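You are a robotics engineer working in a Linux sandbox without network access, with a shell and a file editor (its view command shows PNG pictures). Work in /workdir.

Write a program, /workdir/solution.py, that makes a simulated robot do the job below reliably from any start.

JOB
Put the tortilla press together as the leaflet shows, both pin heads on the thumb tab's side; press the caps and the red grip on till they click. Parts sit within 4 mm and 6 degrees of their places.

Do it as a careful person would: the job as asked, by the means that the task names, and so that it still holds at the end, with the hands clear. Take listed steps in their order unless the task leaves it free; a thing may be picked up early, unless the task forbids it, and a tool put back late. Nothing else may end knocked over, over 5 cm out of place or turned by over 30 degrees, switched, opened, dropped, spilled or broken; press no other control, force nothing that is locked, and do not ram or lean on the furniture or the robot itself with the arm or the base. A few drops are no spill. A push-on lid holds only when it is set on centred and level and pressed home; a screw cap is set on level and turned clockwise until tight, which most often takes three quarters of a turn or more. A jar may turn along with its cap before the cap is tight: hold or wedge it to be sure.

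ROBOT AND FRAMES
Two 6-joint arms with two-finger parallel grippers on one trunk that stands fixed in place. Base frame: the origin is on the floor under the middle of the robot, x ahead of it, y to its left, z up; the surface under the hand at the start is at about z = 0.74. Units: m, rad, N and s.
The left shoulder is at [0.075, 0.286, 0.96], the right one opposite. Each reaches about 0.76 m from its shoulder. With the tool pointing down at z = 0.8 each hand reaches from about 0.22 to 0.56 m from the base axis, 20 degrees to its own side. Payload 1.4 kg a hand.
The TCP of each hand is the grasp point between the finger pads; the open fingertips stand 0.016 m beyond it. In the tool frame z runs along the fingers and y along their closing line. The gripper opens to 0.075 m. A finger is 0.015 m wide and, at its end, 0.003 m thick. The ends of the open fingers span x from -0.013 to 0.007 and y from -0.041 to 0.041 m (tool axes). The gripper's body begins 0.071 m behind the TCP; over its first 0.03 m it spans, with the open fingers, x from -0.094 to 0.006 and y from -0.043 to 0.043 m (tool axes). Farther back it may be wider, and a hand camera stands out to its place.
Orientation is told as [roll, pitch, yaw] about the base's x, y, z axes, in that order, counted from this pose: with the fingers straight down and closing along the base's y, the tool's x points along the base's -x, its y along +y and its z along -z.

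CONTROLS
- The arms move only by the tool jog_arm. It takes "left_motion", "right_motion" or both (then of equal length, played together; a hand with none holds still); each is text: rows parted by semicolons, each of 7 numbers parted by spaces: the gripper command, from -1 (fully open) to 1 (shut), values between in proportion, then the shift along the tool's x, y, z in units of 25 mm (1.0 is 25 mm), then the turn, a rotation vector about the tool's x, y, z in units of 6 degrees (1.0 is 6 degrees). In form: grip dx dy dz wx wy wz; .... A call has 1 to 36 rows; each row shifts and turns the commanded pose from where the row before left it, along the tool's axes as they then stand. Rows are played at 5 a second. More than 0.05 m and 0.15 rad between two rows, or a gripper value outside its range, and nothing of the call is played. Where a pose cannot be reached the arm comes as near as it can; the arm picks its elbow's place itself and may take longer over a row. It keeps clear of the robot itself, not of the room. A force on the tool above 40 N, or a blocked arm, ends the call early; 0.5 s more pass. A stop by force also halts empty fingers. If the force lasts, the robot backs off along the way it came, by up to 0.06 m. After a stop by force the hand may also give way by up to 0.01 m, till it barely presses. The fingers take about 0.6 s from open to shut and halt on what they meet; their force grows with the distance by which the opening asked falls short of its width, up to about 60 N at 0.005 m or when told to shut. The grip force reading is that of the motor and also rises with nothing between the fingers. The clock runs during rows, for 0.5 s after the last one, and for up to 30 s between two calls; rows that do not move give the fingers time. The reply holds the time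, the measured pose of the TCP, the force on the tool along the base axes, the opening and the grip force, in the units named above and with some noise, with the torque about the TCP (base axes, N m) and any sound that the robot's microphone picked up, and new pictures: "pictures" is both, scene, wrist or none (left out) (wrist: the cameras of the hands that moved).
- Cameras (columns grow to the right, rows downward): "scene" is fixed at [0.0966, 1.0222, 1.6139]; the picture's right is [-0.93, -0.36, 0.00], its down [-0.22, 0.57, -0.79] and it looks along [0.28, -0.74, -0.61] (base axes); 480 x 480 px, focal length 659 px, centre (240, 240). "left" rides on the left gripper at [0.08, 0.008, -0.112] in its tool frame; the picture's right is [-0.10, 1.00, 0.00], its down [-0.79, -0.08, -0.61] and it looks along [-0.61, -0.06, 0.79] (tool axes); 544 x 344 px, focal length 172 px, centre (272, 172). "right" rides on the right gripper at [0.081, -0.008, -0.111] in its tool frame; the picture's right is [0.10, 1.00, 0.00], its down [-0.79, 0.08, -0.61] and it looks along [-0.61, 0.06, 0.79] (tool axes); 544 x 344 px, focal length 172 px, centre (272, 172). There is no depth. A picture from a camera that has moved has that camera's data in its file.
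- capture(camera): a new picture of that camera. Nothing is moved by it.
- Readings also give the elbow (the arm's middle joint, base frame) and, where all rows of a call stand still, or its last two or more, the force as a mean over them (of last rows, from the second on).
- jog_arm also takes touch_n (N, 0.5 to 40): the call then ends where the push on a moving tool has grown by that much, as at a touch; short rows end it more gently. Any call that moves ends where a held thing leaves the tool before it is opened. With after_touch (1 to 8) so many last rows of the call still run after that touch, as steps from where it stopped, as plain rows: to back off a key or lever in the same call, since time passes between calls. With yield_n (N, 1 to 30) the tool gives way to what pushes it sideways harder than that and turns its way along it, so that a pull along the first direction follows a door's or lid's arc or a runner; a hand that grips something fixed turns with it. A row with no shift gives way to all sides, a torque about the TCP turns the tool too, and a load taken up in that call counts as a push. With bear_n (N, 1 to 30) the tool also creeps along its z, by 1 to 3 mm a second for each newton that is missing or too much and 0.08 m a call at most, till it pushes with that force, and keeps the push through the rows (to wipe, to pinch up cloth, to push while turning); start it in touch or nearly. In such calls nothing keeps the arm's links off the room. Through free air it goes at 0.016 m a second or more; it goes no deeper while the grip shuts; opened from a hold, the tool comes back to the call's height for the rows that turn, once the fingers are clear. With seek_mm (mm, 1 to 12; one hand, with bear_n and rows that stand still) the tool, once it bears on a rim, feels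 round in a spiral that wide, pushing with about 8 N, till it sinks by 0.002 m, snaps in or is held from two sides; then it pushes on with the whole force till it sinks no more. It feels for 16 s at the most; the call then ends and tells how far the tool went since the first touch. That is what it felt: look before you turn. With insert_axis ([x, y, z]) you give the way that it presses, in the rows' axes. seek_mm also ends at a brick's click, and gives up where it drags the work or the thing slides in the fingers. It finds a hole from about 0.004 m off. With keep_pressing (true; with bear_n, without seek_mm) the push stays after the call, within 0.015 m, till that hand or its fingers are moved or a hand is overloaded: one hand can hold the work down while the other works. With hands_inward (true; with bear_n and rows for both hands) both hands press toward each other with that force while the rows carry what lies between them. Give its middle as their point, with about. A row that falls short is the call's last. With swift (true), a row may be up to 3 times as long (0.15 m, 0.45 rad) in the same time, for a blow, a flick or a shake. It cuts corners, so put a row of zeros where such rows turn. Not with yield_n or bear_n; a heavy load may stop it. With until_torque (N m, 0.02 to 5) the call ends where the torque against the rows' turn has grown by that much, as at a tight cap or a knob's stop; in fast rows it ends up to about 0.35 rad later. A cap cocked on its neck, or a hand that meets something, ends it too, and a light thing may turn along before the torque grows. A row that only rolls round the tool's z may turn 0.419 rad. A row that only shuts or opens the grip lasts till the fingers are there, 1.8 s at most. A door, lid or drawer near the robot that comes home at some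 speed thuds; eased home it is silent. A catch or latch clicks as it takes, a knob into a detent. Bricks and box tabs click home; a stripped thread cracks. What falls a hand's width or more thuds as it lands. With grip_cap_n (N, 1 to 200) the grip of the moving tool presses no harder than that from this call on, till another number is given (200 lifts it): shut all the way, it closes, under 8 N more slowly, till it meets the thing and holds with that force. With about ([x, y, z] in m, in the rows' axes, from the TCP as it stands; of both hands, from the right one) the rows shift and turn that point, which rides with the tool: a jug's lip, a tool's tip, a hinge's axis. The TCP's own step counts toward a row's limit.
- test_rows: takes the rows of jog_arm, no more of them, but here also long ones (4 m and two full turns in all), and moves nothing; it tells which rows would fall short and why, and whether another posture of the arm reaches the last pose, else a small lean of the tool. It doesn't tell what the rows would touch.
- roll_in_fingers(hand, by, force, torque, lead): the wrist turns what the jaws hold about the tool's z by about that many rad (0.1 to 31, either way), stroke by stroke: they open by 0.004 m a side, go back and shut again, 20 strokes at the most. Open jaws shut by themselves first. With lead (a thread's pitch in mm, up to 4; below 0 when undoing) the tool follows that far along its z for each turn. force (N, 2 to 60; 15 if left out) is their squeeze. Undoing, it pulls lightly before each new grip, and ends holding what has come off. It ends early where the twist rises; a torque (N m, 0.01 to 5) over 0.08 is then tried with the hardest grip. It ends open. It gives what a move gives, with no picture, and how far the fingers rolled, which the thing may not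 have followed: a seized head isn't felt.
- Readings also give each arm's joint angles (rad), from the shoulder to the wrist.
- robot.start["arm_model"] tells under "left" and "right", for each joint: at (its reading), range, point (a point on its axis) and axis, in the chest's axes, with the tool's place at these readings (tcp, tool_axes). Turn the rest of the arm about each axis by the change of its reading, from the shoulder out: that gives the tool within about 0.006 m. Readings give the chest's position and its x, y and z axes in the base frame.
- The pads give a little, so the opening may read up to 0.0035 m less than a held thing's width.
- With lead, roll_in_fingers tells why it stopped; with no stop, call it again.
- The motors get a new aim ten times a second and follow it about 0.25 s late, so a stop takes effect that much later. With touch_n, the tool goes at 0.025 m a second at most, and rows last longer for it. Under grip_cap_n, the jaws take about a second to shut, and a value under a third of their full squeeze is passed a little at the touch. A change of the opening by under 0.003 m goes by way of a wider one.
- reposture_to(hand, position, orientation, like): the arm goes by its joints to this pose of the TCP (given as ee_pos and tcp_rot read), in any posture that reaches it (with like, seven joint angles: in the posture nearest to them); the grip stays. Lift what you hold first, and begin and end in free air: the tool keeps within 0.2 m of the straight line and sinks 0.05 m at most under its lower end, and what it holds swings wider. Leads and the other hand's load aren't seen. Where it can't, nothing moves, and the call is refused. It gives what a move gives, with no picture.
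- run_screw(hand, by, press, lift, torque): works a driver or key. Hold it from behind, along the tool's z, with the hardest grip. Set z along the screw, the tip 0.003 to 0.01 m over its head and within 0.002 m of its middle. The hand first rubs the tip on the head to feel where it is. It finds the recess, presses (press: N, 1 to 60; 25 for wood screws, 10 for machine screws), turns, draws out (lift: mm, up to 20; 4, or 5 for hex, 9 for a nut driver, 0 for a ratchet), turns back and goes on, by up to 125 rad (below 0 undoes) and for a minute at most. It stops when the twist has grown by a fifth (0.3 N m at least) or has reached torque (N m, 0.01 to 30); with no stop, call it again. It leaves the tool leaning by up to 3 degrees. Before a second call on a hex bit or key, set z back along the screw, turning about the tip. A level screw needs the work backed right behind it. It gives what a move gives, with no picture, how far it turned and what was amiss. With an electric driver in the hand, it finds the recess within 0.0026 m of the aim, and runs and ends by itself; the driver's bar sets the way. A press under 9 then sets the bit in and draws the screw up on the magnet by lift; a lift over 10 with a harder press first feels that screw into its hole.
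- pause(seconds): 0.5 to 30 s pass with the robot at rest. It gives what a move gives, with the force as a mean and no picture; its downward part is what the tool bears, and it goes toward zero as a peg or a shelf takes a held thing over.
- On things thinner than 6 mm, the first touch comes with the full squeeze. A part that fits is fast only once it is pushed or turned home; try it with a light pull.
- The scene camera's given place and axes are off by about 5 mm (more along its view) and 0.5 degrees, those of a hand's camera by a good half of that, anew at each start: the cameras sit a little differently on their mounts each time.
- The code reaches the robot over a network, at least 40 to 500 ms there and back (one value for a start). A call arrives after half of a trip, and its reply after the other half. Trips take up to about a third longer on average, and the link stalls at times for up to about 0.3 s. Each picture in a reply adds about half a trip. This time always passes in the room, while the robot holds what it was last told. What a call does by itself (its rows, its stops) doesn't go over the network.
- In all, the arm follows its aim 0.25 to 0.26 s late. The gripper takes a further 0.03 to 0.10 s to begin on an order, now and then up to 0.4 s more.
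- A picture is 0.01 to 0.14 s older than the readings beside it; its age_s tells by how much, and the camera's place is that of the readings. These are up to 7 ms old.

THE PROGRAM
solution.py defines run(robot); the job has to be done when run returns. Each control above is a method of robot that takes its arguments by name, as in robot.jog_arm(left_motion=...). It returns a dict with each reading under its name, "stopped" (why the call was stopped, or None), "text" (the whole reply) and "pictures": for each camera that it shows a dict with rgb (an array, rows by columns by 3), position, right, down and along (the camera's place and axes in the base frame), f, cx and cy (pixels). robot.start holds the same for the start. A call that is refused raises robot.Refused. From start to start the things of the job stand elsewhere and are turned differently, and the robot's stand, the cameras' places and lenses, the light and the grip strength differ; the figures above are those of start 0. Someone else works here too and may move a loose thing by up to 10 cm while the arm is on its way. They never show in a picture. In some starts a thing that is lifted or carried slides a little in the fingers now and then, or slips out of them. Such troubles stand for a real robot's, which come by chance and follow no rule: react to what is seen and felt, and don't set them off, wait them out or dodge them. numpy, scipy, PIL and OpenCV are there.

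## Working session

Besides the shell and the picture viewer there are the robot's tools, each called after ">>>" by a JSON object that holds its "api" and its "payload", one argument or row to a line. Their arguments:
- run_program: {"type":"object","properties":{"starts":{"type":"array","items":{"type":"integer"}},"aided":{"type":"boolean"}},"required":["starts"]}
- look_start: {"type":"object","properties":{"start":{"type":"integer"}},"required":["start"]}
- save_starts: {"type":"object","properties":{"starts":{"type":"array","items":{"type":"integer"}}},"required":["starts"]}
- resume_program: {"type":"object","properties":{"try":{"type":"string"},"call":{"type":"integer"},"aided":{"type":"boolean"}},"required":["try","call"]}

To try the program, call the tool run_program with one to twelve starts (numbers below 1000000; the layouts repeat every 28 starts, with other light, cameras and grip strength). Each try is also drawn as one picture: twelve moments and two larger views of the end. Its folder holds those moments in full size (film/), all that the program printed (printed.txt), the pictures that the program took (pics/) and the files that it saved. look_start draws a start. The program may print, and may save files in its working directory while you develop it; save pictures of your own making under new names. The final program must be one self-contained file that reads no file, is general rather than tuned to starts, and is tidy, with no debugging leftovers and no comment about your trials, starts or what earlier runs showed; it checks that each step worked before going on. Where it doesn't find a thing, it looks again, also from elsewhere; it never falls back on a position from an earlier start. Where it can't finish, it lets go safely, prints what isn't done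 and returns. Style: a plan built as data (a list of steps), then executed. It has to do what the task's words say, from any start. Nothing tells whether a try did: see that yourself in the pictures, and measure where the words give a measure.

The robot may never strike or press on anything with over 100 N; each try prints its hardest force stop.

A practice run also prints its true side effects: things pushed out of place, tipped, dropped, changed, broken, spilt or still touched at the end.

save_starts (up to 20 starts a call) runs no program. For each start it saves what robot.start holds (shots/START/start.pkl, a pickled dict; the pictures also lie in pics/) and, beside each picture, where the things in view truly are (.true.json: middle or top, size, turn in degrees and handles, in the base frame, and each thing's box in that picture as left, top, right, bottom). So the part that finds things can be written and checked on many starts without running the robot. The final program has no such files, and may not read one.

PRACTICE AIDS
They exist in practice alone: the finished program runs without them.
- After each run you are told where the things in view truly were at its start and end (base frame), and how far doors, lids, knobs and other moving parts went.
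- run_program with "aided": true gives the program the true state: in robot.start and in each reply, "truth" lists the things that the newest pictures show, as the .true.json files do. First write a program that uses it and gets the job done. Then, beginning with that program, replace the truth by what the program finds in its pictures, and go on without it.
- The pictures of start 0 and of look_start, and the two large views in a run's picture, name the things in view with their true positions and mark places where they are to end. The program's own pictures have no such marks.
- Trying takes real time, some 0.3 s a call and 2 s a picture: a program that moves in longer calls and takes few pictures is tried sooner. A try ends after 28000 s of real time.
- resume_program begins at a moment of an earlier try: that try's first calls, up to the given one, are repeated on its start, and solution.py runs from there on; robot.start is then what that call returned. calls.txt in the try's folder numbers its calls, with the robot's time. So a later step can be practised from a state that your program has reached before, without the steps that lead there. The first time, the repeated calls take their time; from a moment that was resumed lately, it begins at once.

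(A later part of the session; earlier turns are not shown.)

```bash
cd /workdir && cat src/p2_vision.py
```

```text
# ---------------------------------------------------------------- pictures

class Picture:
    """One camera picture with the edge and colour maps that the fits read."""

    def __init__(self, camera, data):
        self.camera, self.rgb, self.f = camera, data["rgb"], data["f"]
        self.centre = np.array([data["cx"], data["cy"]]) - 0.5
        self.size = np.array(self.rgb.shape[1::-1])
        axes = Rotation.from_matrix(np.c_[data["right"], data["down"], data["along"]]).as_matrix()
        self.given_pose = pose(data["position"], axes)
        self.smooth = cv2.GaussianBlur(self.rgb.astype(np.float32), (0, 0), 0.5)
        self.maps = {}

    def project(self, points):
        return points[..., :2] / np.maximum(points[..., 2:], 1e-3) * self.f + self.centre

    def shows(self, points):
        at = self.project(points)
        return (points[..., 2] > 0.02) & (at > 3).all(-1) & (at < self.size - 4).all(-1)

    def cell(self, at):
        """Row and column of the pixels nearest to these places."""
        at = np.clip(np.rint(at).astype(int), 0, self.size - 1)
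        return at[..., 1], at[..., 0]

    def edgelets(self, points, spans):
        """Place, normal and length in the picture of short edge pieces given in the camera's frame."""
        at = self.project(points)
        run = self.project(points + spans) - at
        length = norm(run) + 1e-9
        return at, np.c_[-run[:, 1], run[:, 0]] / length[:, None], np.minimum(length, 5)

    def edge_map(self, spread):
        """For each of twelve directions, how near (within `spread` pixels) an edge of it lies."""
        if not self.maps.get(0):
            log = cv2.GaussianBlur(np.log(self.smooth + 20), (0, 0), 0.7)
            gx, gy = cv2.Sobel(log, -1, 1, 0, scale=1 / 8), cv2.Sobel(log, -1, 0, 1, scale=1 / 8)
            a, b = (gx * gx - gy * gy).mean(2), 2 * (gx * gy).mean(2)
            angle, steep = 0.5 * np.arctan2(b, a), np.sqrt(np.hypot(a, b))
            X, Y = np.meshgrid(*(np.arange(n, dtype=np.float32) for n in self.size))
            near = {k: cv2.remap(steep, X + k * np.cos(angle), Y + k * np.sin(angle), cv2.INTER_LINEAR) for k in (-2, -1, 1, 2)}
            peak = (steep - np.minimum(near[2], near[-2])).clip(0) * (steep >= np.maximum(near[1], near[-1]))
            edge = peak ** 2 / (peak ** 2 + 0.012 ** 2)
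            self.maps[0] = [(edge * np.exp(-(np.sin(angle - k * np.pi / 12) / 0.27) ** 2)).astype(np.float32) for k in range(12)]
        if spread not in self.maps:
            disc = cv2.getStructuringElement(cv2.MORPH_ELLIPSE, (2 * spread + 1,) * 2)
            self.maps[spread] = np.array([cv2.GaussianBlur(cv2.dilate(m, disc), (0, 0), 0.8 * spread) for m in self.maps[0]])
        return self.maps[spread]

    def edge_score(self, at, normals, spread):
        direction = np.rint(np.arctan2(normals[:, 1], normals[:, 0]) * 12 / np.pi).astype(int) % 12
        return self.edge_map(spread)[(direction, *self.cell(at))].mean(-1)

    def colour_map(self, colour):
        if colour not in self.maps:
            pixels = self.smooth[::4, ::4].reshape(-1, 3) + 1
            pale = pixels[(pixels.min(1) > 0.55 * pixels.max(1)) & (pixels.sum(1) > np.median(pixels.sum(1)))]
            white = np.median(pale, 0) if len(pale) > 50 else np.full(3, 190.0)
            r, g, b = np.moveaxis((self.smooth + 2) / white, 2, 0)
            yellow = cv2.GaussianBlur((2 * g - r - b) / (r + g + b + 0.3), (0, 0), 0.8).clip(0, 0.25)
            around = cv2.medianBlur((1000 * yellow).astype(np.uint8), 51).clip(25, 70) / 1000
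            self.maps.update(red=(g < 0.55 * r) & (b > 0.7 * g) & (r > 0.25), black=(r < 0.42) & (g < 0.42) & (b > 0.65 * r),
                             brass=cv2.dilate((yellow - around - 0.015) / 0.04, np.ones((3, 3))).clip(0, 1))
        return self.maps[colour]

    def nearest_edges(self, at, normals, tolerance):
        """How far along its normal each place lies from the likeliest edge, and how clear that edge is."""
        s = np.arange(-3 * tolerance - 1.5, 3 * tolerance + 1.6, 0.5)
        profile = 0
        for k in (-1, 0, 1):
            q = (at + k * normals[:, ::-1] * [1, -1])[:, None] + normals[:, None] * s[:, None]
            profile = profile + cv2.remap(self.smooth, q.astype(np.float32), None, cv2.INTER_CUBIC,
                                          borderMode=cv2.BORDER_REPLICATE) / 3
        steep = np.sqrt((((profile[:, 2:] - profile[:, :-2]) / (profile.mean(1, keepdims=True) + 20)) ** 2).mean(2))
        a, b, c = steep[:, :-2], steep[:, 1:-1], steep[:, 2:]
        is_peak = (b > a) & (b >= c)
        offset = np.where(is_peak, s[2:-2] + 0.25 * (a - c) / np.minimum(a - 2 * b + c, -1e-9), 0)
        clear = is_peak * b ** 2 / (b ** 2 + 0.02 ** 2)
        merit = clear * (b / steep.max(1, keepdims=True).clip(1e-6)) ** 0.7 * np.exp(-0.5 * (offset / (1.5 * tolerance)) ** 2)
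        best = np.arange(len(at)), merit.argmax(1)
        return offset[best], clear[best]

    def motion(self, A, points):
        """How the pictures of a thing's points move with a twist of the thing; A is its pose in the camera."""
        seen = apply(A, points)
        rate = np.zeros((len(points), 2, 3))
        rate[:, 0, 0] = rate[:, 1, 1] = 1
        rate[:, :, 2] = -seen[:, :2] / seen[:, 2:]
        rate = (rate * (self.f / seen[:, 2])[:, None, None]) @ A[:3, :3]
        return np.concatenate([rate, np.cross(points[:, None], rate)], 2)

    def edge_equations(self, A, points, spans, tolerance):
        """Normal equations for the twist that lays a thing's edges on the picture's, and the share that matches."""
        seen = apply(A, points)
        at, normals, length = self.edgelets(seen, spans @ A[:3, :3].T)
        blur = np.hypot(0.75, 0.35 * MM * self.f / seen[:, 2].clip(0.04))
        offset, clear = self.nearest_edges(at, normals, tolerance * np.median(blur) / 0.8)
        J = np.einsum("ni,nij->nj", normals, self.motion(A, points))
        weight = 0.3 * length * clear / blur ** 2 / (1 + (offset / (blur * tolerance)) ** 2) ** 2
        match = np.average(clear * np.exp(-0.5 * (offset / blur) ** 2), weights=length)
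        return J.T @ (J * weight[:, None]), J.T @ (weight * offset), match


def nominal_mount(hand):
    vector = {"left": [-0.4965, -0.5476, 1.602], "right": [-0.5334, -0.484, 1.4157]}[hand]
    return pose([0.08, 0.008 * SIDE[hand], -0.1113], turn(vector))


def true_mount(picture, gap):
    """The camera's pose in the tool's frame, from the outline of the fingers; None if it does not show."""
    points, spans = [], []
    for outline in (FINGER_BACK, FINGER_FRONT):
        for side in (-1, 1):
            P = finger_points(outline, side, gap)
            for a, b in zip(P, P[1:]):
                points += [a + (b - a) * t for t in (0.1, 0.3, 0.5, 0.7, 0.9)]
                spans += [(b - a) / 5] * 5
    points, spans, nominal = np.array(points), np.array(spans), inv(nominal_mount(picture.camera))
    at, normals, _ = picture.edgelets(apply(nominal, points), spans @ nominal[:3, :3].T)
    grid = np.stack(np.meshgrid(*[np.arange(-8, 9) * MM] * 3), -1).reshape(-1, 3)
    score = picture.edge_score(at + np.einsum("nij,gj->gni", picture.motion(nominal, points)[:, :, :3], grid), normals, 1)
    x = np.r_[grid[np.argmax(score - (norm(grid) / 0.03) ** 2)], 0, 0, 0]
    prior = np.diag(1 / np.array([3 * MM] * 3 + [0.2 * DEG] * 3) ** 2)
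    for tolerance in (1.5, 1, 1, 1):
        H, b, match = picture.edge_equations(nominal @ twist(x), points, spans, tolerance)
        x += np.linalg.solve(H + prior, b - prior @ x)
    return inv(nominal @ twist(x)) if match > 0.7 else None


# ---------------------------------------------------------------- what is known of the world

def spread_of(x, y, z, roll, pitch, yaw):
    """The root of a pose's covariance, from deviations in mm and degrees."""
    return np.diag([x * MM, y * MM, z * MM, roll * DEG, pitch * DEG, yaw * DEG])


def fading(A, B):
    """The share of a hand's own pose error that stays the same from one pose to another."""
    way = twist_of(inv(A) @ B)
    return np.exp(-(norm(way[:3]) / 0.35) ** 2 - (norm(way[3:]) / 1.2) ** 2)


class Frame:
    """A pose, given in its parent's frame, with six places in the filter's state for its error."""

    def __init__(self, index, shape=None):
        self.slot, self.shape = slice(6 * index, 6 * index + 6), shape
        self.local, self.parent, self.known, self.freedom = np.eye(4), None, False, np.zeros((6, 6))


class World:
    """A Kalman filter over the poses of the things, the hands and the joints' offsets."""

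    FIT_SPREAD = spread_of(0.15, 0.15, 0.15, 0.1, 0.1, 0.1)
    HAND_SPREAD = spread_of(4, 4, 4, 0.9, 0.9, 0.9)
    GOOD_MATCH = 0.45

    def __init__(self, things):
        names = [*HANDS, *(hand + " joints" for hand in HANDS), *things]
        self.frames = {name: Frame(i, SHAPES[things[name]] if name in things else None) for i, name in enumerate(names)}
        self.things = list(things)
        self.x, self.P = np.zeros(6 * len(names)), np.zeros((6 * len(names),) * 2)
        self.mount = {hand: nominal_mount(hand) for hand in HANDS}
        self.joint_map, self.gripper, self.last_seen, self.usual = {}, {}, {}, {}
        self.rng = np.random.default_rng(0)
        for hand in HANDS:
            self.loosen(hand, self.HAND_SPREAD)
            self.loosen(hand + " joints", np.diag([0.7, 2, 3, 3.5, 1.5, 1.7]) * DEG)

    def loosen(self, name, spread):
        slot = self.frames[name].slot
        self.P[slot, slot] += spread @ spread.T

    def put(self, name, T, spread, parent=None):
        """Sets a thing's pose (given in the room) anew; the spread also tells how it may move there later."""
        frame = self.frames[name]
        frame.local, frame.parent, frame.known = inv(self.pose(parent)) @ T if parent else T, parent, True
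        self.x[frame.slot] = self.P[frame.slot] = self.P[:, frame.slot] = 0
        frame.freedom = spread
        self.loosen(name, spread)

    def knows(self, name):
        frame = self.frames[name]
        return frame.known and (frame.parent not in self.things or self.knows(frame.parent))

    def middle(self, name):
        return apply(self.pose(name), self.frames[name].shape.middle)

    def hand_moved(self, hand, reading, joint_map, gap):
        self.frames[hand].local, self.joint_map[hand], self.gripper[hand] = reading, joint_map, hand_solids(gap)
        self.last_seen.setdefault(hand, reading)

    def catch_up(self):
        """The part of a hand's error that joint offsets do not explain fades with the way that it has gone."""
        for hand in HANDS:
            frame, before = self.frames[hand], self.last_seen[hand]
            keep, play = fading(before, frame.local), min(1.0, norm(before[:3, 3] - frame.local[:3, 3]) / 0.001)
            self.x[frame.slot] *= keep
            self.P[frame.slot] *= keep
            self.P[:, frame.slot] *= keep
            self.loosen(hand, self.HAND_SPREAD * np.sqrt(1 - keep ** 2 + 0.15 * play ** 2))
            self.last_seen[hand] = frame.local

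    def error(self, name):
        frame = self.frames[name]
        if name not in HANDS:
            return self.x[frame.slot]
        offsets = self.x[self.frames[name + " joints"].slot]
        return self.x[frame.slot] * fading(self.last_seen[name], frame.local) + self.joint_map[name] @ offsets

    def pose(self, name, within=None):
        frame = self.frames[name]
        T = frame.local @ twist(self.error(name))
        T = self.pose(frame.parent) @ T if frame.parent else T
        return inv(self.pose(within)) @ T if within else T

    def camera(self, hand):
        return self.pose(hand) @ self.mount[hand]

    def sway(self, name):
        """How a frame's pose moves with the state, as a twist in the room's axes."""
        frame, A = self.frames[name], adjoint(self.pose(name))
        J = self.sway(frame.parent) if frame.parent else np.zeros((6, len(self.x)))
        J[:, frame.slot] += A
        if name in HANDS:
            J[:, self.frames[name + " joints"].slot] += A @ self.joint_map[name]
        return J

    def relative_sway(self, name, other):
        return adjoint(inv(self.pose(name))) @ (self.sway(name) - self.sway(other))

    def assume(self, rate, error, deviation):
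        """Takes as measured that a figure, which moves with the state at this rate, is zero."""
        gain = self.P @ rate / (rate @ self.P @ rate + deviation ** 2)
        self.x, self.P = self.x - gain * error, self.P - np.outer(gain, rate @ self.P)

    def solids(self):
        hands = [(hand, self.gripper[hand]) for hand in HANDS]
        return hands + [(name, self.frames[name].shape.solids) for name in self.things if self.knows(name)]

    def unhidden(self, picture, name, points, inner=False):
        """Which of a thing's points nothing known hides from the camera; the thing itself does not hide inner ones."""
        camera, T = self.camera(picture.camera), self.pose(name)
        i = np.flatnonzero(picture.shows(apply(inv(camera) @ T, points)))
        for other, solids in self.solids():
            if not (inner and other == name):
                into = inv(self.pose(other))
                i = i[~hidden_by(solids, apply(into, camera[:3, 3]), apply(into @ T, points[i]))]
        return i

    def in_view(self, picture, name):
        """The edge points of a thing that the camera sees, and their spans."""
        shape = self.frames[name].shape
        i = shape.edges_facing(apply(inv(self.pose(name)), self.camera(picture.camera)[:3, 3]))
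        i = i[self.unhidden(picture, name, shape.points[i])]
        return shape.points[i], shape.spans[i]

    def _views(self, picture, names):
        """For each thing of which enough is in view: its edge points, their spans and their length in pixels."""
        views = {}
        for name in names:
            points, spans = self.in_view(picture, name)
            A = inv(self.camera(picture.camera)) @ self.pose(name)
            length = picture.edgelets(apply(A, points), spans @ A[:3, :3].T)[2]
            if length.sum() > 20:
                views[name] = points, spans, length
        return views

    def _rough_fit(self, picture, names, prior_state):
        """Searches the few directions of the state that move the edges most, from coarse to fine."""
        views = self._views(picture, names)
        if not views:
            return
        values, vectors = np.linalg.eigh(self.P)
        root = vectors * np.sqrt(values.clip(0))
        share = min(1.0, 220 / sum(len(points) for points, _, _ in views.values()))
        parts = []
        for name, (points, spans, length) in views.items():
            i = self.rng.choice(len(points), max(6, int(share * len(points))), p=length / length.sum())
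            A = inv(self.camera(picture.camera)) @ self.pose(name)
            parts.append((*picture.edgelets(apply(A, points[i]), spans[i] @ A[:3, :3].T)[:2],
                          picture.motion(A, points[i]) @ self.relative_sway(name, picture.camera)))
        at, normals, motion = map(np.concatenate, zip(*parts))
        _, size, modes = np.linalg.svd((motion @ root).reshape(2 * len(at), -1) / np.sqrt(len(at)), full_matrices=False)
        if size[0] < 0.8:
            return
        size, modes = size[:8].clip(1e-3), root @ modes[:8].T
        at, motion = at + motion @ (prior_state - self.x), (motion @ modes).reshape(2 * len(at), -1)
        tries = self.rng.normal(size=(3000 if size[0] > 4 else 600, len(size))) * 1.2
        for spread in [s for s in (8, 8, 5, 5, 3, 3, 2, 2, 1, 1, 1) if s <= max(1, 0.6 * size[0])]:
            score = picture.edge_score(at + (tries @ motion.T).reshape(len(tries), -1, 2), normals, spread)
            best = tries[np.argsort(0.004 * (tries ** 2).sum(1) - score)[:50]]
            a, b, c = best[self.rng.integers(0, 50, (3, 800))]
            tries = np.r_[best, a + 0.5 * (b - c) + self.rng.normal(size=a.shape) * np.minimum(0.4 * spread / size, 0.3)]
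        self.x = prior_state + modes @ best[0]

    def _fine_fit(self, pictures, names, prior_state, tolerances):
        """The iterated Kalman update; gives the matching share of each thing's edges in each picture, and the covariance."""
        views, matches, gain = [], {}, self.P
        for k, tolerance in enumerate(tolerances):
            if k in (0, 2):
                views = [(picture, *view) for picture in pictures for view in self._views(picture, names[picture]).items()]
            information, pull, matches = np.zeros_like(self.P), np.zeros_like(self.x), {}
            for picture, name, (points, spans, _) in views:
                A = inv(self.camera(picture.camera)) @ self.pose(name)
                H, b, matches[picture, name] = picture.edge_equations(A, points, spans, tolerance)
                J = self.relative_sway(name, picture.camera)
                soften = J.T @ np.linalg.inv(np.eye(6) + H @ self.FIT_SPREAD ** 2)
                information += soften @ H @ J
                pull += soften @ b
            gain = np.linalg.solve(np.eye(len(self.x)) + self.P @ information, self.P)
            self.x = prior_state + gain @ (pull + information @ (self.x - prior_state))
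        return matches, (gain + gain.T) / 2

    def _fit_one(self, picture, names):
        """Updates the state from those of the things that match a picture; gives the match of each in view."""
        prior_state, result = self.x.copy(), {}
        while names:
            for _ in range(2):
                self._rough_fit(picture, names, prior_state)
            matches, P = self._fine_fit([picture], {picture: names}, prior_state, (2, 1.4, 1, 1))
            result.update(matches)
            if matches and min(matches.values()) >= self.GOOD_MATCH:
                self.P = P
                break
            self.x = prior_state.copy()
            names = [key[1] for key in matches if key != min(matches, key=matches.get)]
        return result

    def fit(self, pictures, names):
        """Fits things to pictures that were taken together, one after the other and then all at once."""
        self.catch_up()
        prior_state, prior_spread, result = self.x.copy(), self.P.copy(), {}
        for picture in pictures:
            result.update(self._fit_one(picture, [name for name in names if self.knows(name)]))
        if len(pictures) > 1:
            good = {picture: [name for name in names if result.get((picture, name), 0) >= self.GOOD_MATCH] for picture in pictures}
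            self.P = prior_spread
            matches, self.P = self._fine_fit(pictures, good, prior_state, (1.2, 1))
            result.update(matches)
        return result

    def company(self, wanted):
        """These things, the parts that are on them, and the loose things that lie near those of them that are loose."""
        loose = [name for name in self.things if self.frames[name].parent is None and name != "base"]
        return [name for name in self.things if name in wanted or self.frames[name].parent in wanted or name in loose
                and any(norm(self.middle(name) - self.middle(other)) < 0.13 for other in wanted if other in loose)]

    def observe(self, pictures, wanted):
        """Fits things, if need be on the guess that they have moved; gives the best match of each."""
        self.catch_up()
        before, best = (self.x.copy(), self.P.copy()), None
        for doubt in (0, 1.5, 4):
            self.x, self.P = before[0].copy(), before[1].copy()
            for name in wanted:
                self.loosen(name, doubt * self.frames[name].freedom)
            matches = {(picture, name): match * min(1, self.colour_share(picture, name) / 0.3)
                       for (picture, name), match in self.fit(pictures, self.company(wanted)).items() if name in wanted}
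            merit = sum(match for match in matches.values() if match >= self.GOOD_MATCH)
            if best is None or merit > best[0] + 0.06:
                best = merit, matches, self.x, self.P
            if all(match > min(self.usual.get((picture.camera, name), 0.8) - 0.04, 0.8) for (picture, name), match in best[1].items()):
                break
            if doubt and all(match >= self.frames[name].shape.sure for (_, name), match in best[1].items()):
                break
        _, matches, self.x, self.P = best
        self.usual.update({(picture.camera, name): match for (picture, name), match in matches.items()})
        return {name: max(matches.get((picture, name), 0) for picture in pictures) for name in wanted}

    def confirm(self, picture, name, T, spread, parent):
        """Tells whether a thing shows near a guessed pose; if so, it is known there from now on."""
        self.catch_up()
        frame, before = self.frames[name], (self.x.copy(), self.P.copy())
        self.put(name, T, spread, parent)
        frame.known = self.observe([picture], [name])[name] > frame.shape.sure
        if not frame.known:
            self.x, self.P = before
        return frame.known

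    def _is_free(self, name, middles):
        """For places of a thing's middle, whether no other thing of its kind is known to lie there."""
        shape, free = self.frames[name].shape, np.ones(len(middles), bool)
        for other in self.things:
            if other != name and self.knows(other) and self.frames[other].shape is shape:
                free &= norm(middles[:, None] - apply(self.pose(other), shape.probes)).min(1) > 0.016
        return free

    def _candidates(self, picture, name, height, yaws):
        """The poses lying level below the camera whose edges and colour match the picture best."""
        shape, camera = self.frames[name].shape, self.camera(picture.camera)
        into, tile, radius, found = inv(camera), 0.1, 0.23 if shape.colour else 0.3, []
        for corner in np.stack(np.meshgrid(*[np.arange(-4, 5) * tile] * 2), -1).reshape(-1, 2):
            middle = np.r_[camera[:2, 3] + corner, height]
            if norm(corner - [0.1, 0]) > radius:
                continue
            steps = np.arange(-tile / 2, tile / 2, 3 * MM if shape.colour else 4 * MM)
            grid = np.stack(np.meshgrid(steps, steps, [0.0]), -1).reshape(-1, 3)
            grid = grid[picture.shows(apply(into, middle + grid))]
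            for hand in HANDS:
                back = inv(self.pose(hand))
                grid = grid[~hidden_by(self.gripper[hand], apply(back, camera[:3, 3]), apply(back, middle + grid))]
            for yaw in yaws:
                T = shift(*middle) @ spin(z=yaw)
                A, offsets, bonus = into @ T, grid, 0
                if shape.colour:
                    probes = apply(A, shape.probes) + (grid @ into[:3, :3].T)[:, None]
                    bonus = picture.colour_map(shape.colour)[picture.cell(picture.project(probes))].mean(1)
                    likely = (bonus > 0.4) & self._is_free(name, grid + apply(T, shape.middle))
                    offsets, bonus = grid[likely], bonus[likely]
                if len(offsets) == 0:
                    continue
                eye = inv(A)[:3, 3]
                i = self.rng.permutation(shape.edges_facing(eye))[:200]
                i = i[~hidden_by(shape.solids, eye, shape.points[i])]
                points = apply(A, shape.points[i])
                normals = picture.edgelets(points, shape.spans[i] @ A[:3, :3].T)[1]
                at = picture.project(points + (offsets @ into[:3, :3].T)[:, None])
                score = picture.edge_score(at, normals, 2) + 0.5 * bonus
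                found.append((score.max(), shift(*offsets[score.argmax()]) @ T))
        return [T for _, T in sorted(found, key=lambda item: -item[0])]

    def colour_share(self, picture, name):
        """The share of what is in view of a thing that has its colour."""
        shape, A = self.frames[name].shape, inv(self.camera(picture.camera)) @ self.pose(name)
        probes = shape.probes[self.unhidden(picture, name, shape.probes, inner=True)] if shape.colour else []
        if len(probes) == 0:
            return 1.0
        return picture.colour_map(shape.colour)[picture.cell(picture.project(apply(A, probes)))].mean()

    def _put_as_seen(self, picture, name, T, spread):
        """Sets a thing's pose so that its place in the picture is known, but not its place in the room."""
        self.put(name, T, spread + spread_of(60, 60, 0, 0, 0, 15))
        motion = picture.motion(inv(self.camera(picture.camera)) @ T, self.frames[name].shape.points[::7]).reshape(-1, 6)
        J = self.relative_sway(name, picture.camera)
        information = J.T @ (motion.T @ motion / len(motion) / 2 ** 2) @ J
        self.P = np.linalg.solve(np.eye(len(self.x)) + self.P @ information, self.P)

    def find(self, picture, name, height, yaws, spread):
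        """Searches a picture for a thing whose place is not known; tells whether it was found."""
        self.catch_up()
        frame, before, tried, results = self.frames[name], (self.x.copy(), self.P.copy()), [], []
        for T in self._candidates(picture, name, height, yaws):
            if any(norm(twist_of(inv(T) @ other) * [1, 1, 1, 0, 0, 0.05]) < 0.02 for other in tried):
                continue
            tried.append(T)
            self._put_as_seen(picture, name, T, spread)
            match, T_fitted = self.fit([picture], [name]).get((picture, name), 0), self.pose(name)
            whole = len(self.in_view(picture, name)[0]) / len(frame.shape.edges_facing(
                apply(inv(T_fitted), self.camera(picture.camera)[:3, 3])))
            match *= min(1, whole / 0.5) * min(1, self.colour_share(picture, name) / 0.7)
            results.append((match * self._is_free(name, apply(T_fitted, [frame.shape.middle]))[0], T, self.x, self.P))
            self.x, self.P = before[0].copy(), before[1].copy()
            if len(tried) == 5:
                break
        match, *state = max(results, key=lambda result: result[0], default=[0])
        frame.known, frame.freedom = match > frame.shape.sure, spread
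        if frame.known:
            frame.local, self.x, self.P = state
            self.loosen(name, 0.5 * spread)
        return frame.known
```

```bash
cd /workdir && cat src/p1_shapes.py; cat dev/hook.py; cat dev/build.py; cat dev/log.sh; cat dev/fault.py 2>/dev/null
```

```text
"""Puts the tortilla press together as its leaflet shows.

Every part has an edge model. A Kalman filter fits these models to the pictures and so keeps the
poses of the parts and the true poses of the hands. The job is a list of steps (PLAN); each step
steers by the pictures, checks its result and tries again where it has to.
"""
from collections import Counter, namedtuple

import cv2
import numpy as np
from scipy.spatial import ConvexHull
from scipy.spatial.transform import Rotation

MM = 0.001
DEG = np.pi / 180
TABLE = 0.74
UP = np.array([0.0, 0.0, 1.0])
HANDS = ("left", "right")
SIDE = {"left": 1, "right": -1}


class Trouble(Exception):
    """A step did not work as it should."""


class NotSeen(Trouble):
    def __init__(self, name):
        super().__init__(f"the {name} does not show where it was")
        self.name = name


class Slipped(Trouble):
    def __init__(self, hand, name):
        super().__init__(f"the {name} has slipped out of the {hand} hand")
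        self.hand, self.name = hand, name


class Askew(Trouble):
    def __init__(self, name):
        super().__init__(f"the {name} has slid in the fingers")


class Stuck(Trouble):
    def __init__(self, name, way):
        super().__init__(f"the {name} sticks {way:.0f} mm before its place")
        self.name, self.way = name, way


class Crowded(Trouble):
    def __init__(self, hand):
        super().__init__(f"the other arm is in the {hand} arm's way")
        self.hand = hand


# ---------------------------------------------------------------- poses

def turn(vector):
    return Rotation.from_rotvec(vector).as_matrix()


def turn_of(R):
    return Rotation.from_matrix(R).as_rotvec()


def pose(p=(0, 0, 0), R=np.eye(3)):
    T = np.eye(4)
    T[:3, :3], T[:3, 3] = R, p
    return T


def shift(x=0.0, y=0.0, z=0.0):
    return pose((x, y, z))


def spin(x=0.0, y=0.0, z=0.0):
    return pose(R=turn([x, y, z]))


def twist(v):
    return pose(v[:3], turn(v[3:]))


def twist_of(T):
    return np.r_[T[:3, 3], turn_of(T[:3, :3])]


def inv(T):
    return pose(-T[:3, :3].T @ T[:3, 3], T[:3, :3].T)


def apply(T, points):
    return np.asarray(points) @ T[:3, :3].T + T[:3, 3]


def adjoint(T):
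    A = np.zeros((6, 6))
    A[:3, :3] = A[3:, 3:] = T[:3, :3]
    A[:3, 3:] = np.cross(T[:3, 3], T[:3, :3].T).T
    return A


def between(A, B, t):
    return A @ twist(t * twist_of(inv(A) @ B))


def heading(T):
    return np.arctan2(T[1, 0], T[0, 0])


def norm(v):
    return np.linalg.norm(v, axis=-1)


FINGERS_DOWN = spin(y=np.pi)


def tool_turn(roll, pitch, yaw):
    return spin(z=yaw) @ spin(y=pitch) @ spin(x=roll) @ FINGERS_DOWN


def mm(x=0.0, y=0.0, z=0.0):
    return shift(x * MM, y * MM, z * MM)


def degrees(x=0.0, y=0.0, z=0.0):
    return spin(x * DEG, y * DEG, z * DEG)


def tool_at(x, y, z, roll=0.0, pitch=0.0, yaw=0.0):
    """A pose of the tool, in mm and degrees."""
    return mm(x, y, z) @ tool_turn(roll * DEG, pitch * DEG, yaw * DEG)


def levelled(T):
    return shift(*T[:3, 3]) @ spin(z=heading(T))


# ---------------------------------------------------------------- shapes (in mm)

def circle(radius, n, centre=(0, 0)):
    a = np.arange(n) * 2 * np.pi / n
    return np.c_[np.cos(a), np.sin(a)] * radius + centre


def oblong(u0, u1, v0, v1, rounding=0):
    """A rectangle whose corners, counted from (u1, v1) anticlockwise, may be rounded."""
    outline = []
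    corners = ((u1, v1, 1, 1), (u0, v1, -1, 1), (u0, v0, -1, -1), (u1, v0, 1, -1))
    for k, ((u, v, su, sv), r) in enumerate(zip(corners, np.broadcast_to(rounding, 4))):
        a = (k + np.linspace(0, 1, 5 if r else 1)) * np.pi / 2
        outline.append(np.c_[u + r * (np.cos(a) - su), v + r * (np.sin(a) - sv)])
    return np.vstack(outline)


def lift_out(axis, outline, level):
    order = {"x": [2, 0, 1], "y": [0, 2, 1], "z": [0, 1, 2]}[axis]
    return np.c_[outline, np.full(len(outline), float(level))][:, order]


def prism(axis, outline, low, high, yaw=0, sharp=(True, True)):
    """A convex outline drawn out along an axis: its edges and its bounding planes.

    An edge is (start, end, normal of one face, normal of the other, whether it shows as a crease).
    """
    outline = np.asarray(outline, float)
    R = turn([0, 0, yaw * DEG])
    run = np.roll(outline, -1, 0) - outline
    N = lift_out(axis, np.c_[run[:, 1], -run[:, 0]] / norm(run)[:, None], 0) @ R.T
    along = lift_out(axis, [[0, 0]], 1)[0] @ R.T
    A, B = (lift_out(axis, outline, level) @ R.T * MM for level in (low, high))
    edges = []
    for i in range(len(outline)):
        edges += [(A[i - 1], A[i], N[i - 1], -along, sharp[0]), (B[i - 1], B[i], N[i - 1], along, sharp[1]),
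                  (A[i], B[i], N[i - 1], N[i], N[i - 1] @ N[i] < 0.8)]
    return edges, [np.r_[np.c_[N, (N * A).sum(1)], [[*along, high * MM], [*-along, -low * MM]]]]


def mouth(radius, centre, y, facing):
    """The rim of a bore along y."""
    P = lift_out("y", circle(radius, 16, centre), y) * MM
    normal = np.array([0.0, facing, 0.0])
    return [(P[i - 1], P[i], normal, normal, True) for i in range(16)], []


def hidden_by(solids, eye, points):
    rays, hidden = points - eye, np.zeros(len(points), bool)
    for s in solids:
        rate = rays @ s[:, :3].T
        t = (s[:, 3] - 0.2 * MM - s[:, :3] @ eye) / np.where(np.abs(rate) < 1e-12, 1e-12, rate)
        hidden |= np.where(rate < 0, t, 0).max(1).clip(0) < np.where(rate >= 0, t, 1).min(1).clip(max=1)
    return hidden


class Shape:
    """Points along the edges of a thing, its solids, the match that proves it, and where its colour must show."""

    def __init__(self, pieces, step, sure, colour=None, probes=()):
        a, b, n1, n2, crease = map(np.array, zip(*[e for edges, _ in pieces for e in edges]))
        self.solids = [s for _, solids in pieces for s in solids]
        length = norm(b - a)
        count = np.maximum(1, np.round(length / (step * MM))).astype(int)
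        i = np.repeat(np.arange(len(a)), count)
        t = np.concatenate([(np.arange(c) + 0.5) / c for c in count])
        self.points, self.spans = a[i] + (b - a)[i] * t[:, None], ((b - a) / count[:, None])[i]
        self.n1, self.n2, self.crease = n1[i], n2[i], crease[i]
        self.sure, self.colour, self.probes = sure, colour, np.array(probes, float) * MM
        self.middle = self.points.mean(0)

    def edges_facing(self, eye):
        view = eye - self.points
        view /= norm(view)[:, None]
        f1, f2 = (view * self.n1).sum(1), (view * self.n2).sum(1)
        return np.flatnonzero(((f1 > 0) != (f2 > 0)) | (self.crease & (f1 > 0.08) & (f2 > 0.08)))


# The base's frame lies on the table under the plate's middle; x runs to the lid's hinge, y to the caps.
EAR_IN, EAR_OUT = 21.2, 30.7
HINGE, PIVOT = (97.6, 30.0), (-97.1, 56.4)


def base_shape():
    pieces = [prism("z", circle(80, 96), 10.6, 19.5), prism("z", oblong(-113.1, 114.5, -EAR_OUT, EAR_OUT), 8.4, 16.3),
              prism("z", oblong(110.8, 114.5, -EAR_IN, EAR_IN), 16.3, 27.3)]
    for low, high in ((-EAR_OUT, -EAR_IN), (EAR_IN, EAR_OUT)):
        for x0, x1, top, hole in ((-113.1, -81.2, 71.2, PIVOT), (82, 114.5, 44.7, HINGE)):
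            pieces += [prism("y", oblong(x0, x1, 16.3, top, [6.6, 6.6, 0, 0]), low, high),
                       mouth(4.5, hole, low, -1), mouth(4.5, hole, high, 1)]
    return Shape(pieces, 2, 0.6)


def lid_shape():
    knuckle = np.r_[oblong(77, 108.8, 0, 21.4, 5.5)[:9], [(72.5, 7), (72.5, 0.6)], oblong(77, 108.8, 0, 21.4, 5.5)[15:]]
    pieces = [prism("z", circle(80, 96), 0.6, 7.3), prism("y", knuckle, -20.3, 20.3),
              prism("y", [(77, 7.3), (77, 15.5), (41.8, 24.7), (-64.2, 24.7), (-74.2, 7.3)], -7.3, 7.3),
              prism("z", oblong(79, 99.8, -11, 11, [6, 0, 0, 6]), 2.5, 7.3, yaw=-125)]
    pieces += [prism("z", oblong(12, 72.5, -1.5, 1.5), 7.3, 8.5, yaw=a, sharp=(False, False))
               for a in (-135, -90, -45, 45, 90, 135)]
    return Shape(pieces + [mouth(4.4, (97.2, 9.9), s * 20.3, s) for s in (-1, 1)], 2, 0.58)


def lever_shape():
    pieces = [prism("y", oblong(-12, 12, -11, 11, 5.5), -20.3, 20.3), prism("x", oblong(-7.5, 7.5, -10.1, 5.2), 12, 140.2),
              prism("x", circle(5.4, 24, (0, -1.2)), 140.2, 194.4)]
    return Shape(pieces + [mouth(4.3, (0, 0), s * 20.3, s) for s in (-1, 1)], 1.5, 0.63)


# The small parts lie along y: a pin from its head, a cap and the grip from their open ends.
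SHAPES = {
    "base": base_shape(), "lid": lid_shape(), "lever": lever_shape(),
    "pin": Shape([prism("y", circle(8.9, 24), 0, 12), prism("y", circle(3.9, 16), 12, 85.6, sharp=(True, False))],
                 1, 0.5, "brass", [(x, y, 0) for x in (-6, 6) for y in (3, 9)] + [(0, y, 0) for y in range(17, 85, 11)]),
    "cap": Shape([prism("y", circle(8.8, 24), 0, 15, sharp=(False, False))],
                 1, 0.7, "black", [(x, y, 0) for x in (-4, 4) for y in (4, 12)]),
    "grip": Shape([prism("y", circle(10.8, 24), 0, 67, sharp=(True, False)), mouth(6.3, (0, 0), 0, -1)],
                  1, 0.65, "red", [(x, y, 0) for x in (-5, 5) for y in (6, 25, 45, 62)]),
}

# A finger in the tool's frame, as (x, distance from its inner face, z).
FINGER_BACK = [(5, 3.9, 14), (5, 4.7, 10), (5, 6.6, 0), (5, 8.6, -10), (5, 12.7, -20), (5, 17, -30), (5, 21, -40), (5, 24.5, -50)]
FINGER_FRONT = [(-3, 0, 14), (-8.5, 0, 8), (-14, 0, 2), (-18.5, 0, -4.6), (-27, 0, -17.6), (-35, 0, -29.7)]


def finger_points(points, side, gap):
    return np.array(points, float) * [MM, side * MM, MM] + [0, side * gap / 2, 0]


def hand_solids(gap):
    """Convex solids that cover the gripper, with a little to spare."""
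    tip = [(7, -3.5, 17), (-5, -3.5, 16), (7, 5, 17), (-5, 5, 16)]
    knee = [(8, -3.5, -10), (-24, -3.5, -10), (8, 10, -10), (-24, 4, -10)]
    root = [(8, -3.5, -72), (-62, -3.5, -72), (8, 33, -72), (8, 28, -52), (-62, 8, -72)]
    hulls = [finger_points(part, side, gap) for side in (-1, 1) for part in (tip + knee, knee + root)]
    for x0, x1, y, z0, z1 in ((-94, 8, 44, -105, -64), (-76, -12, 32, -200, -105)):
        hulls.append(np.array([(x, s * y, z) for x in (x0, x1) for s in (-1, 1) for z in (z0, z1)]) * MM)
    return [ConvexHull(points).equations * [1, 1, 1, -1] for points in hulls]


import pickle,os,json,sys,time,traceback
np.set_printoptions(linewidth=220,suppress=True,precision=1)
exec(open('/workdir/dev/dbg.py').read())
LOG=open('dev.txt','w',buffering=1)
def say(*a): print(*a,file=LOG)
def show(T): return '%s %s'%(T[:3,3]*1000,np.degrees(Rotation.from_matrix(T[:3,:3]).as_euler('xyz')))
ATTEMPTS=5;T_END=time.time()+3300
CUR=[None];QUIET=[0];START=[None];JOB=[None];SAVE_OV=True
class Counted:
    def __init__(s,robot,n=0): s.r=robot;s.start=robot.start;s.Refused=robot.Refused;s.n=n;s.truth=None
    def __getattr__(s,k):
        def f(**kw):
            if time.time()>T_END: raise SystemExit('time')
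            s.n+=1;o=getattr(s.r,k)(**kw);s.last=o
            extra=[l for l in o['text'].split('\n') if l and not l.startswith(('time_s','left_','right_','chest','left joints','right joints'))]
            if k!='capture' and (extra or not QUIET[0]):
                hs=[h for h in HANDS if h+'_motion' in kw or kw.get('hand')==h]
                say(s.n,k[:4],*['%s p%s gap %.1f F%s'%(h[0],np.array(o[h+'_ee_pos'])*1000,o[h+'_finger_gap']*1000,o[h+'_ft_force']) for h in hs],*extra)
            if k=='capture' and 'heard' in o['text']: say(s.n,'capture',o['text'])
            return o
        return f
def logged(self,pictures,r,T0,tag):
    C=[twist_of(inv(T)@self.pose(p.camera)) for T,p in zip(T0,pictures)]
    def rel(n):
        f=self.frames[n]
        if n in PLACES and self.knows('base') and norm(self.pose(n,'base')[:3,3]-PLACES[n][:3,3])<0.1:
            A=inv(PLACES[n])@self.pose(n,'base')
            if n in KNUCKLES: A=inv(KNUCKLES[n].hole)@A@KNUCKLES[n].hole
            else: p=pose(WAYS[THINGS[n]].point);A=inv(p)@A@p
            return '~'+show(A)+(' H'+show(self.pose(n,f.parent)) if f.parent in HANDS else '')
        return ('H' if f.parent in HANDS else '')+show(self.pose(n,f.parent))
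    say('  ',CUR[0].n,tag,*['%s%.1f/%.1f'%(p.camera[0],norm(c[:3])*1000,norm(c[3:])/DEG) for p,c in zip(pictures,C)],' | '.join('%s %s %s'%(n,'/'.join(('%.2f'%self.usual.get((p.camera,n),0) if (p,n) in KEYS else '-') for p in pictures) if tag=='look' else q,rel(n)) for n,q in r.items()),'x%d'%NFIT[0])
    rec('look',CUR[0].n,[p.camera for p in pictures],{n:self.pose(n) for n in [*HANDS,*self.things] if n in HANDS or self.knows(n)})
    for picture in pictures*SAVE_OV: os.makedirs('ov',exist_ok=True);cv2.imwrite('ov/%04d_%s.jpg'%(CUR[0].n,picture.camera),overlay(self,picture)[:,:,::-1],[1,85])
_observe=World.observe
NFIT=[0];_fit=World.fit
KEYS=set()
def fit(self,*a): NFIT[0]+=1;r=_fit(self,*a);KEYS.update(r);return r
World.fit=fit
RECF=open('rec.pkl','wb')
def rec(*a): pickle.dump(a,RECF);RECF.flush()
_play=Rig.play
def play(self,hand,aims):
    a=self.arms[hand];q0,a0=a.q.copy(),a.aim.copy()
    try: return _play(self,hand,aims)
    finally: rec('play',CUR[0].n,hand,a0,q0,np.array(aims),a.q.copy(),a.reading,a.gap)
Rig.play=play
TIME=[0.]
def observe(self,pictures,wanted):
    NFIT[0]=0;KEYS.clear();t=time.process_time();T0=[self.pose(p.camera) for p in pictures];r=_observe(self,pictures,wanted);TIME[0]+=time.process_time()-t;logged(self,pictures,r,T0,'look');return r
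World.observe=observe
_find=World.find
def find(self,picture,name,*a,**k):
    T0=[self.pose(picture.camera)];r=_find(self,picture,name,*a,**k);logged(self,[picture],{name:r},T0,'find');return r
World.find=find
_trim=Rig.trim
def trim(self,hand,goal,tolerance,point=(0,0,0),**k):
    QUIET[0]=1;n=CUR[0].n;m=self.miss(hand,goal,point)
    try: _trim(self,hand,goal,tolerance,point,**k)
    finally: QUIET[0]=0
    say('   trim %d calls %.1f -> %.1f'%(CUR[0].n-n,m,self.miss(hand,goal,point)),CUR[0].last.get(hand+'_ft_force'))
Rig.trim=trim
def traced(cls,name):
    f=getattr(cls,name)
    def g(self,*a,**k):
        say('>',name,*[x for x in a if isinstance(x,(str,int,float))]);r=f(self,*a,**k)
        if r is not None and name in('steer','feed'): say("<",name,round(float(r),1))
        return r
    setattr(cls,name,g)
for n in 'enter_fork line_up grasp release withdraw feed press_on push_pin hand_over recover steer put_back search'.split(): traced(Job,n)
def save(g,tag):
    w=g.world
    d=dict(n=g.robot.n,frames={k:{a:b for a,b in f.__dict__.items() if a not in('shape','slot')} for k,f in w.frames.items()},x=w.x,P=w.P,mount=w.mount,seen=w.last_seen,usual=w.usual,arms={h:a.__dict__ for h,a in g.arms.items()},
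           job={k:v for k,v in g.__dict__.items() if k not in('robot','world','arms')},start=START[0])
    pickle.dump(d,open('state_%s.pkl'%tag,'wb'));say('== saved',tag,'call',g.robot.n)
def begin(robot,resume=None):
    if not resume:
        START[0]=robot.start;CUR[0]=Counted(robot);return Job(CUR[0])
    d=pickle.load(open(resume,'rb'));c=CUR[0]=Counted(robot,d['n']);now=robot.start;c.start=START[0]=d['start'];g=Job(c);w=g.world
    d['arms']={h:{**a,'motors':a.get('motors',a['q'])} for h,a in d['arms'].items()}
    for k,v in d['frames'].items(): w.frames[k].__dict__.update(v)
    w.x,w.P,w.mount=d['x'],d['P'],d['mount'];g.__dict__.update(d['job'])
    for h in HANDS: g.arms[h].__dict__.update(d['arms'][h])
    w.last_seen=d['seen'];w.usual=d['usual']
    if 'left_ee_pos' in now: g.take(now)
    else:
        for h in HANDS: g.moved(h)
    return g
_print=print
def print(*a,**k):
    _print(*a,**k)
    if not k: _print('!!',CUR[0].n,*a,file=LOG)
_Job,_run=Job,run
def wrapped(k,step):
    def action(job,*a):
        say('=====',k,step.title);n=job.robot.n;step.action(job,*a)
        job.done.add(step.name);job.play('left',[job.arms['left'].aim]);save(job,k+1);_print('%d:%d/%.0fs'%(k,job.robot.n-n,time.time()-T0),end=' ')
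    return step._replace(action=action)
PLAN=[wrapped(k,s) for k,s in enumerate(PLAN)][:LAST]
def run(robot):
    global Job,T0
    T0=time.time();job=begin(robot,RESUME);Job=lambda r:job
    if os.path.exists('/workdir/dev/fault.py') and FAULT: exec(open('/workdir/dev/fault.py').read(),globals())
    try: _run(robot)
    except SystemExit: _print('dev time limit')
    except Exception: say(traceback.format_exc());raise
"""build.py [final] | [last [resume.pkl|- [fault]]]"""
import sys,glob
a=sys.argv[1:];s=''.join(open(p).read() for p in sorted(glob.glob('/workdir/src/p[1-5]_*.py')))
if a!=['final']:
    s+='\nLAST,RESUME,FAULT=%s,%r,%r\n'%(a[0] if a else 99,a[1] if a[1:] and a[1]!='-' else None,a[2] if a[2:] else None)+open('/workdir/dev/hook.py').read()
open('/workdir/solution.py','w').write(s)
#!/bin/bash
# log.sh run from_step to_step [j]  (j keeps jog lines)
awk -v a="===== $2 " -v b="===== $3 " 'index($0,b)==1{p=0} index($0,a)==1{p=1} p' /workdir/runs/$1/dev.txt | { if [ -z "$4" ]; then grep -v '^[0-9]* jog_.*\]$'; else cat; fi; } | sed 's/ \+/ /g;s/\[ /[/g;s/ \]/]/g;s/ look / /;s/-0\.\([] ]\)/0\1/g;s/\([0-9]\)\.\([] ]\)/\1\2/g' | { if [ -z "$FULL" ]; then sed 's/| base \([0-9./]*\) \[\([^ ]* [^ ]*\) [^]]*\] \[[^ ]* [^ ]* \([^]]*\)\]/| B \1 \2 \3/'; else cat; fi; } | cut -c1-230
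```

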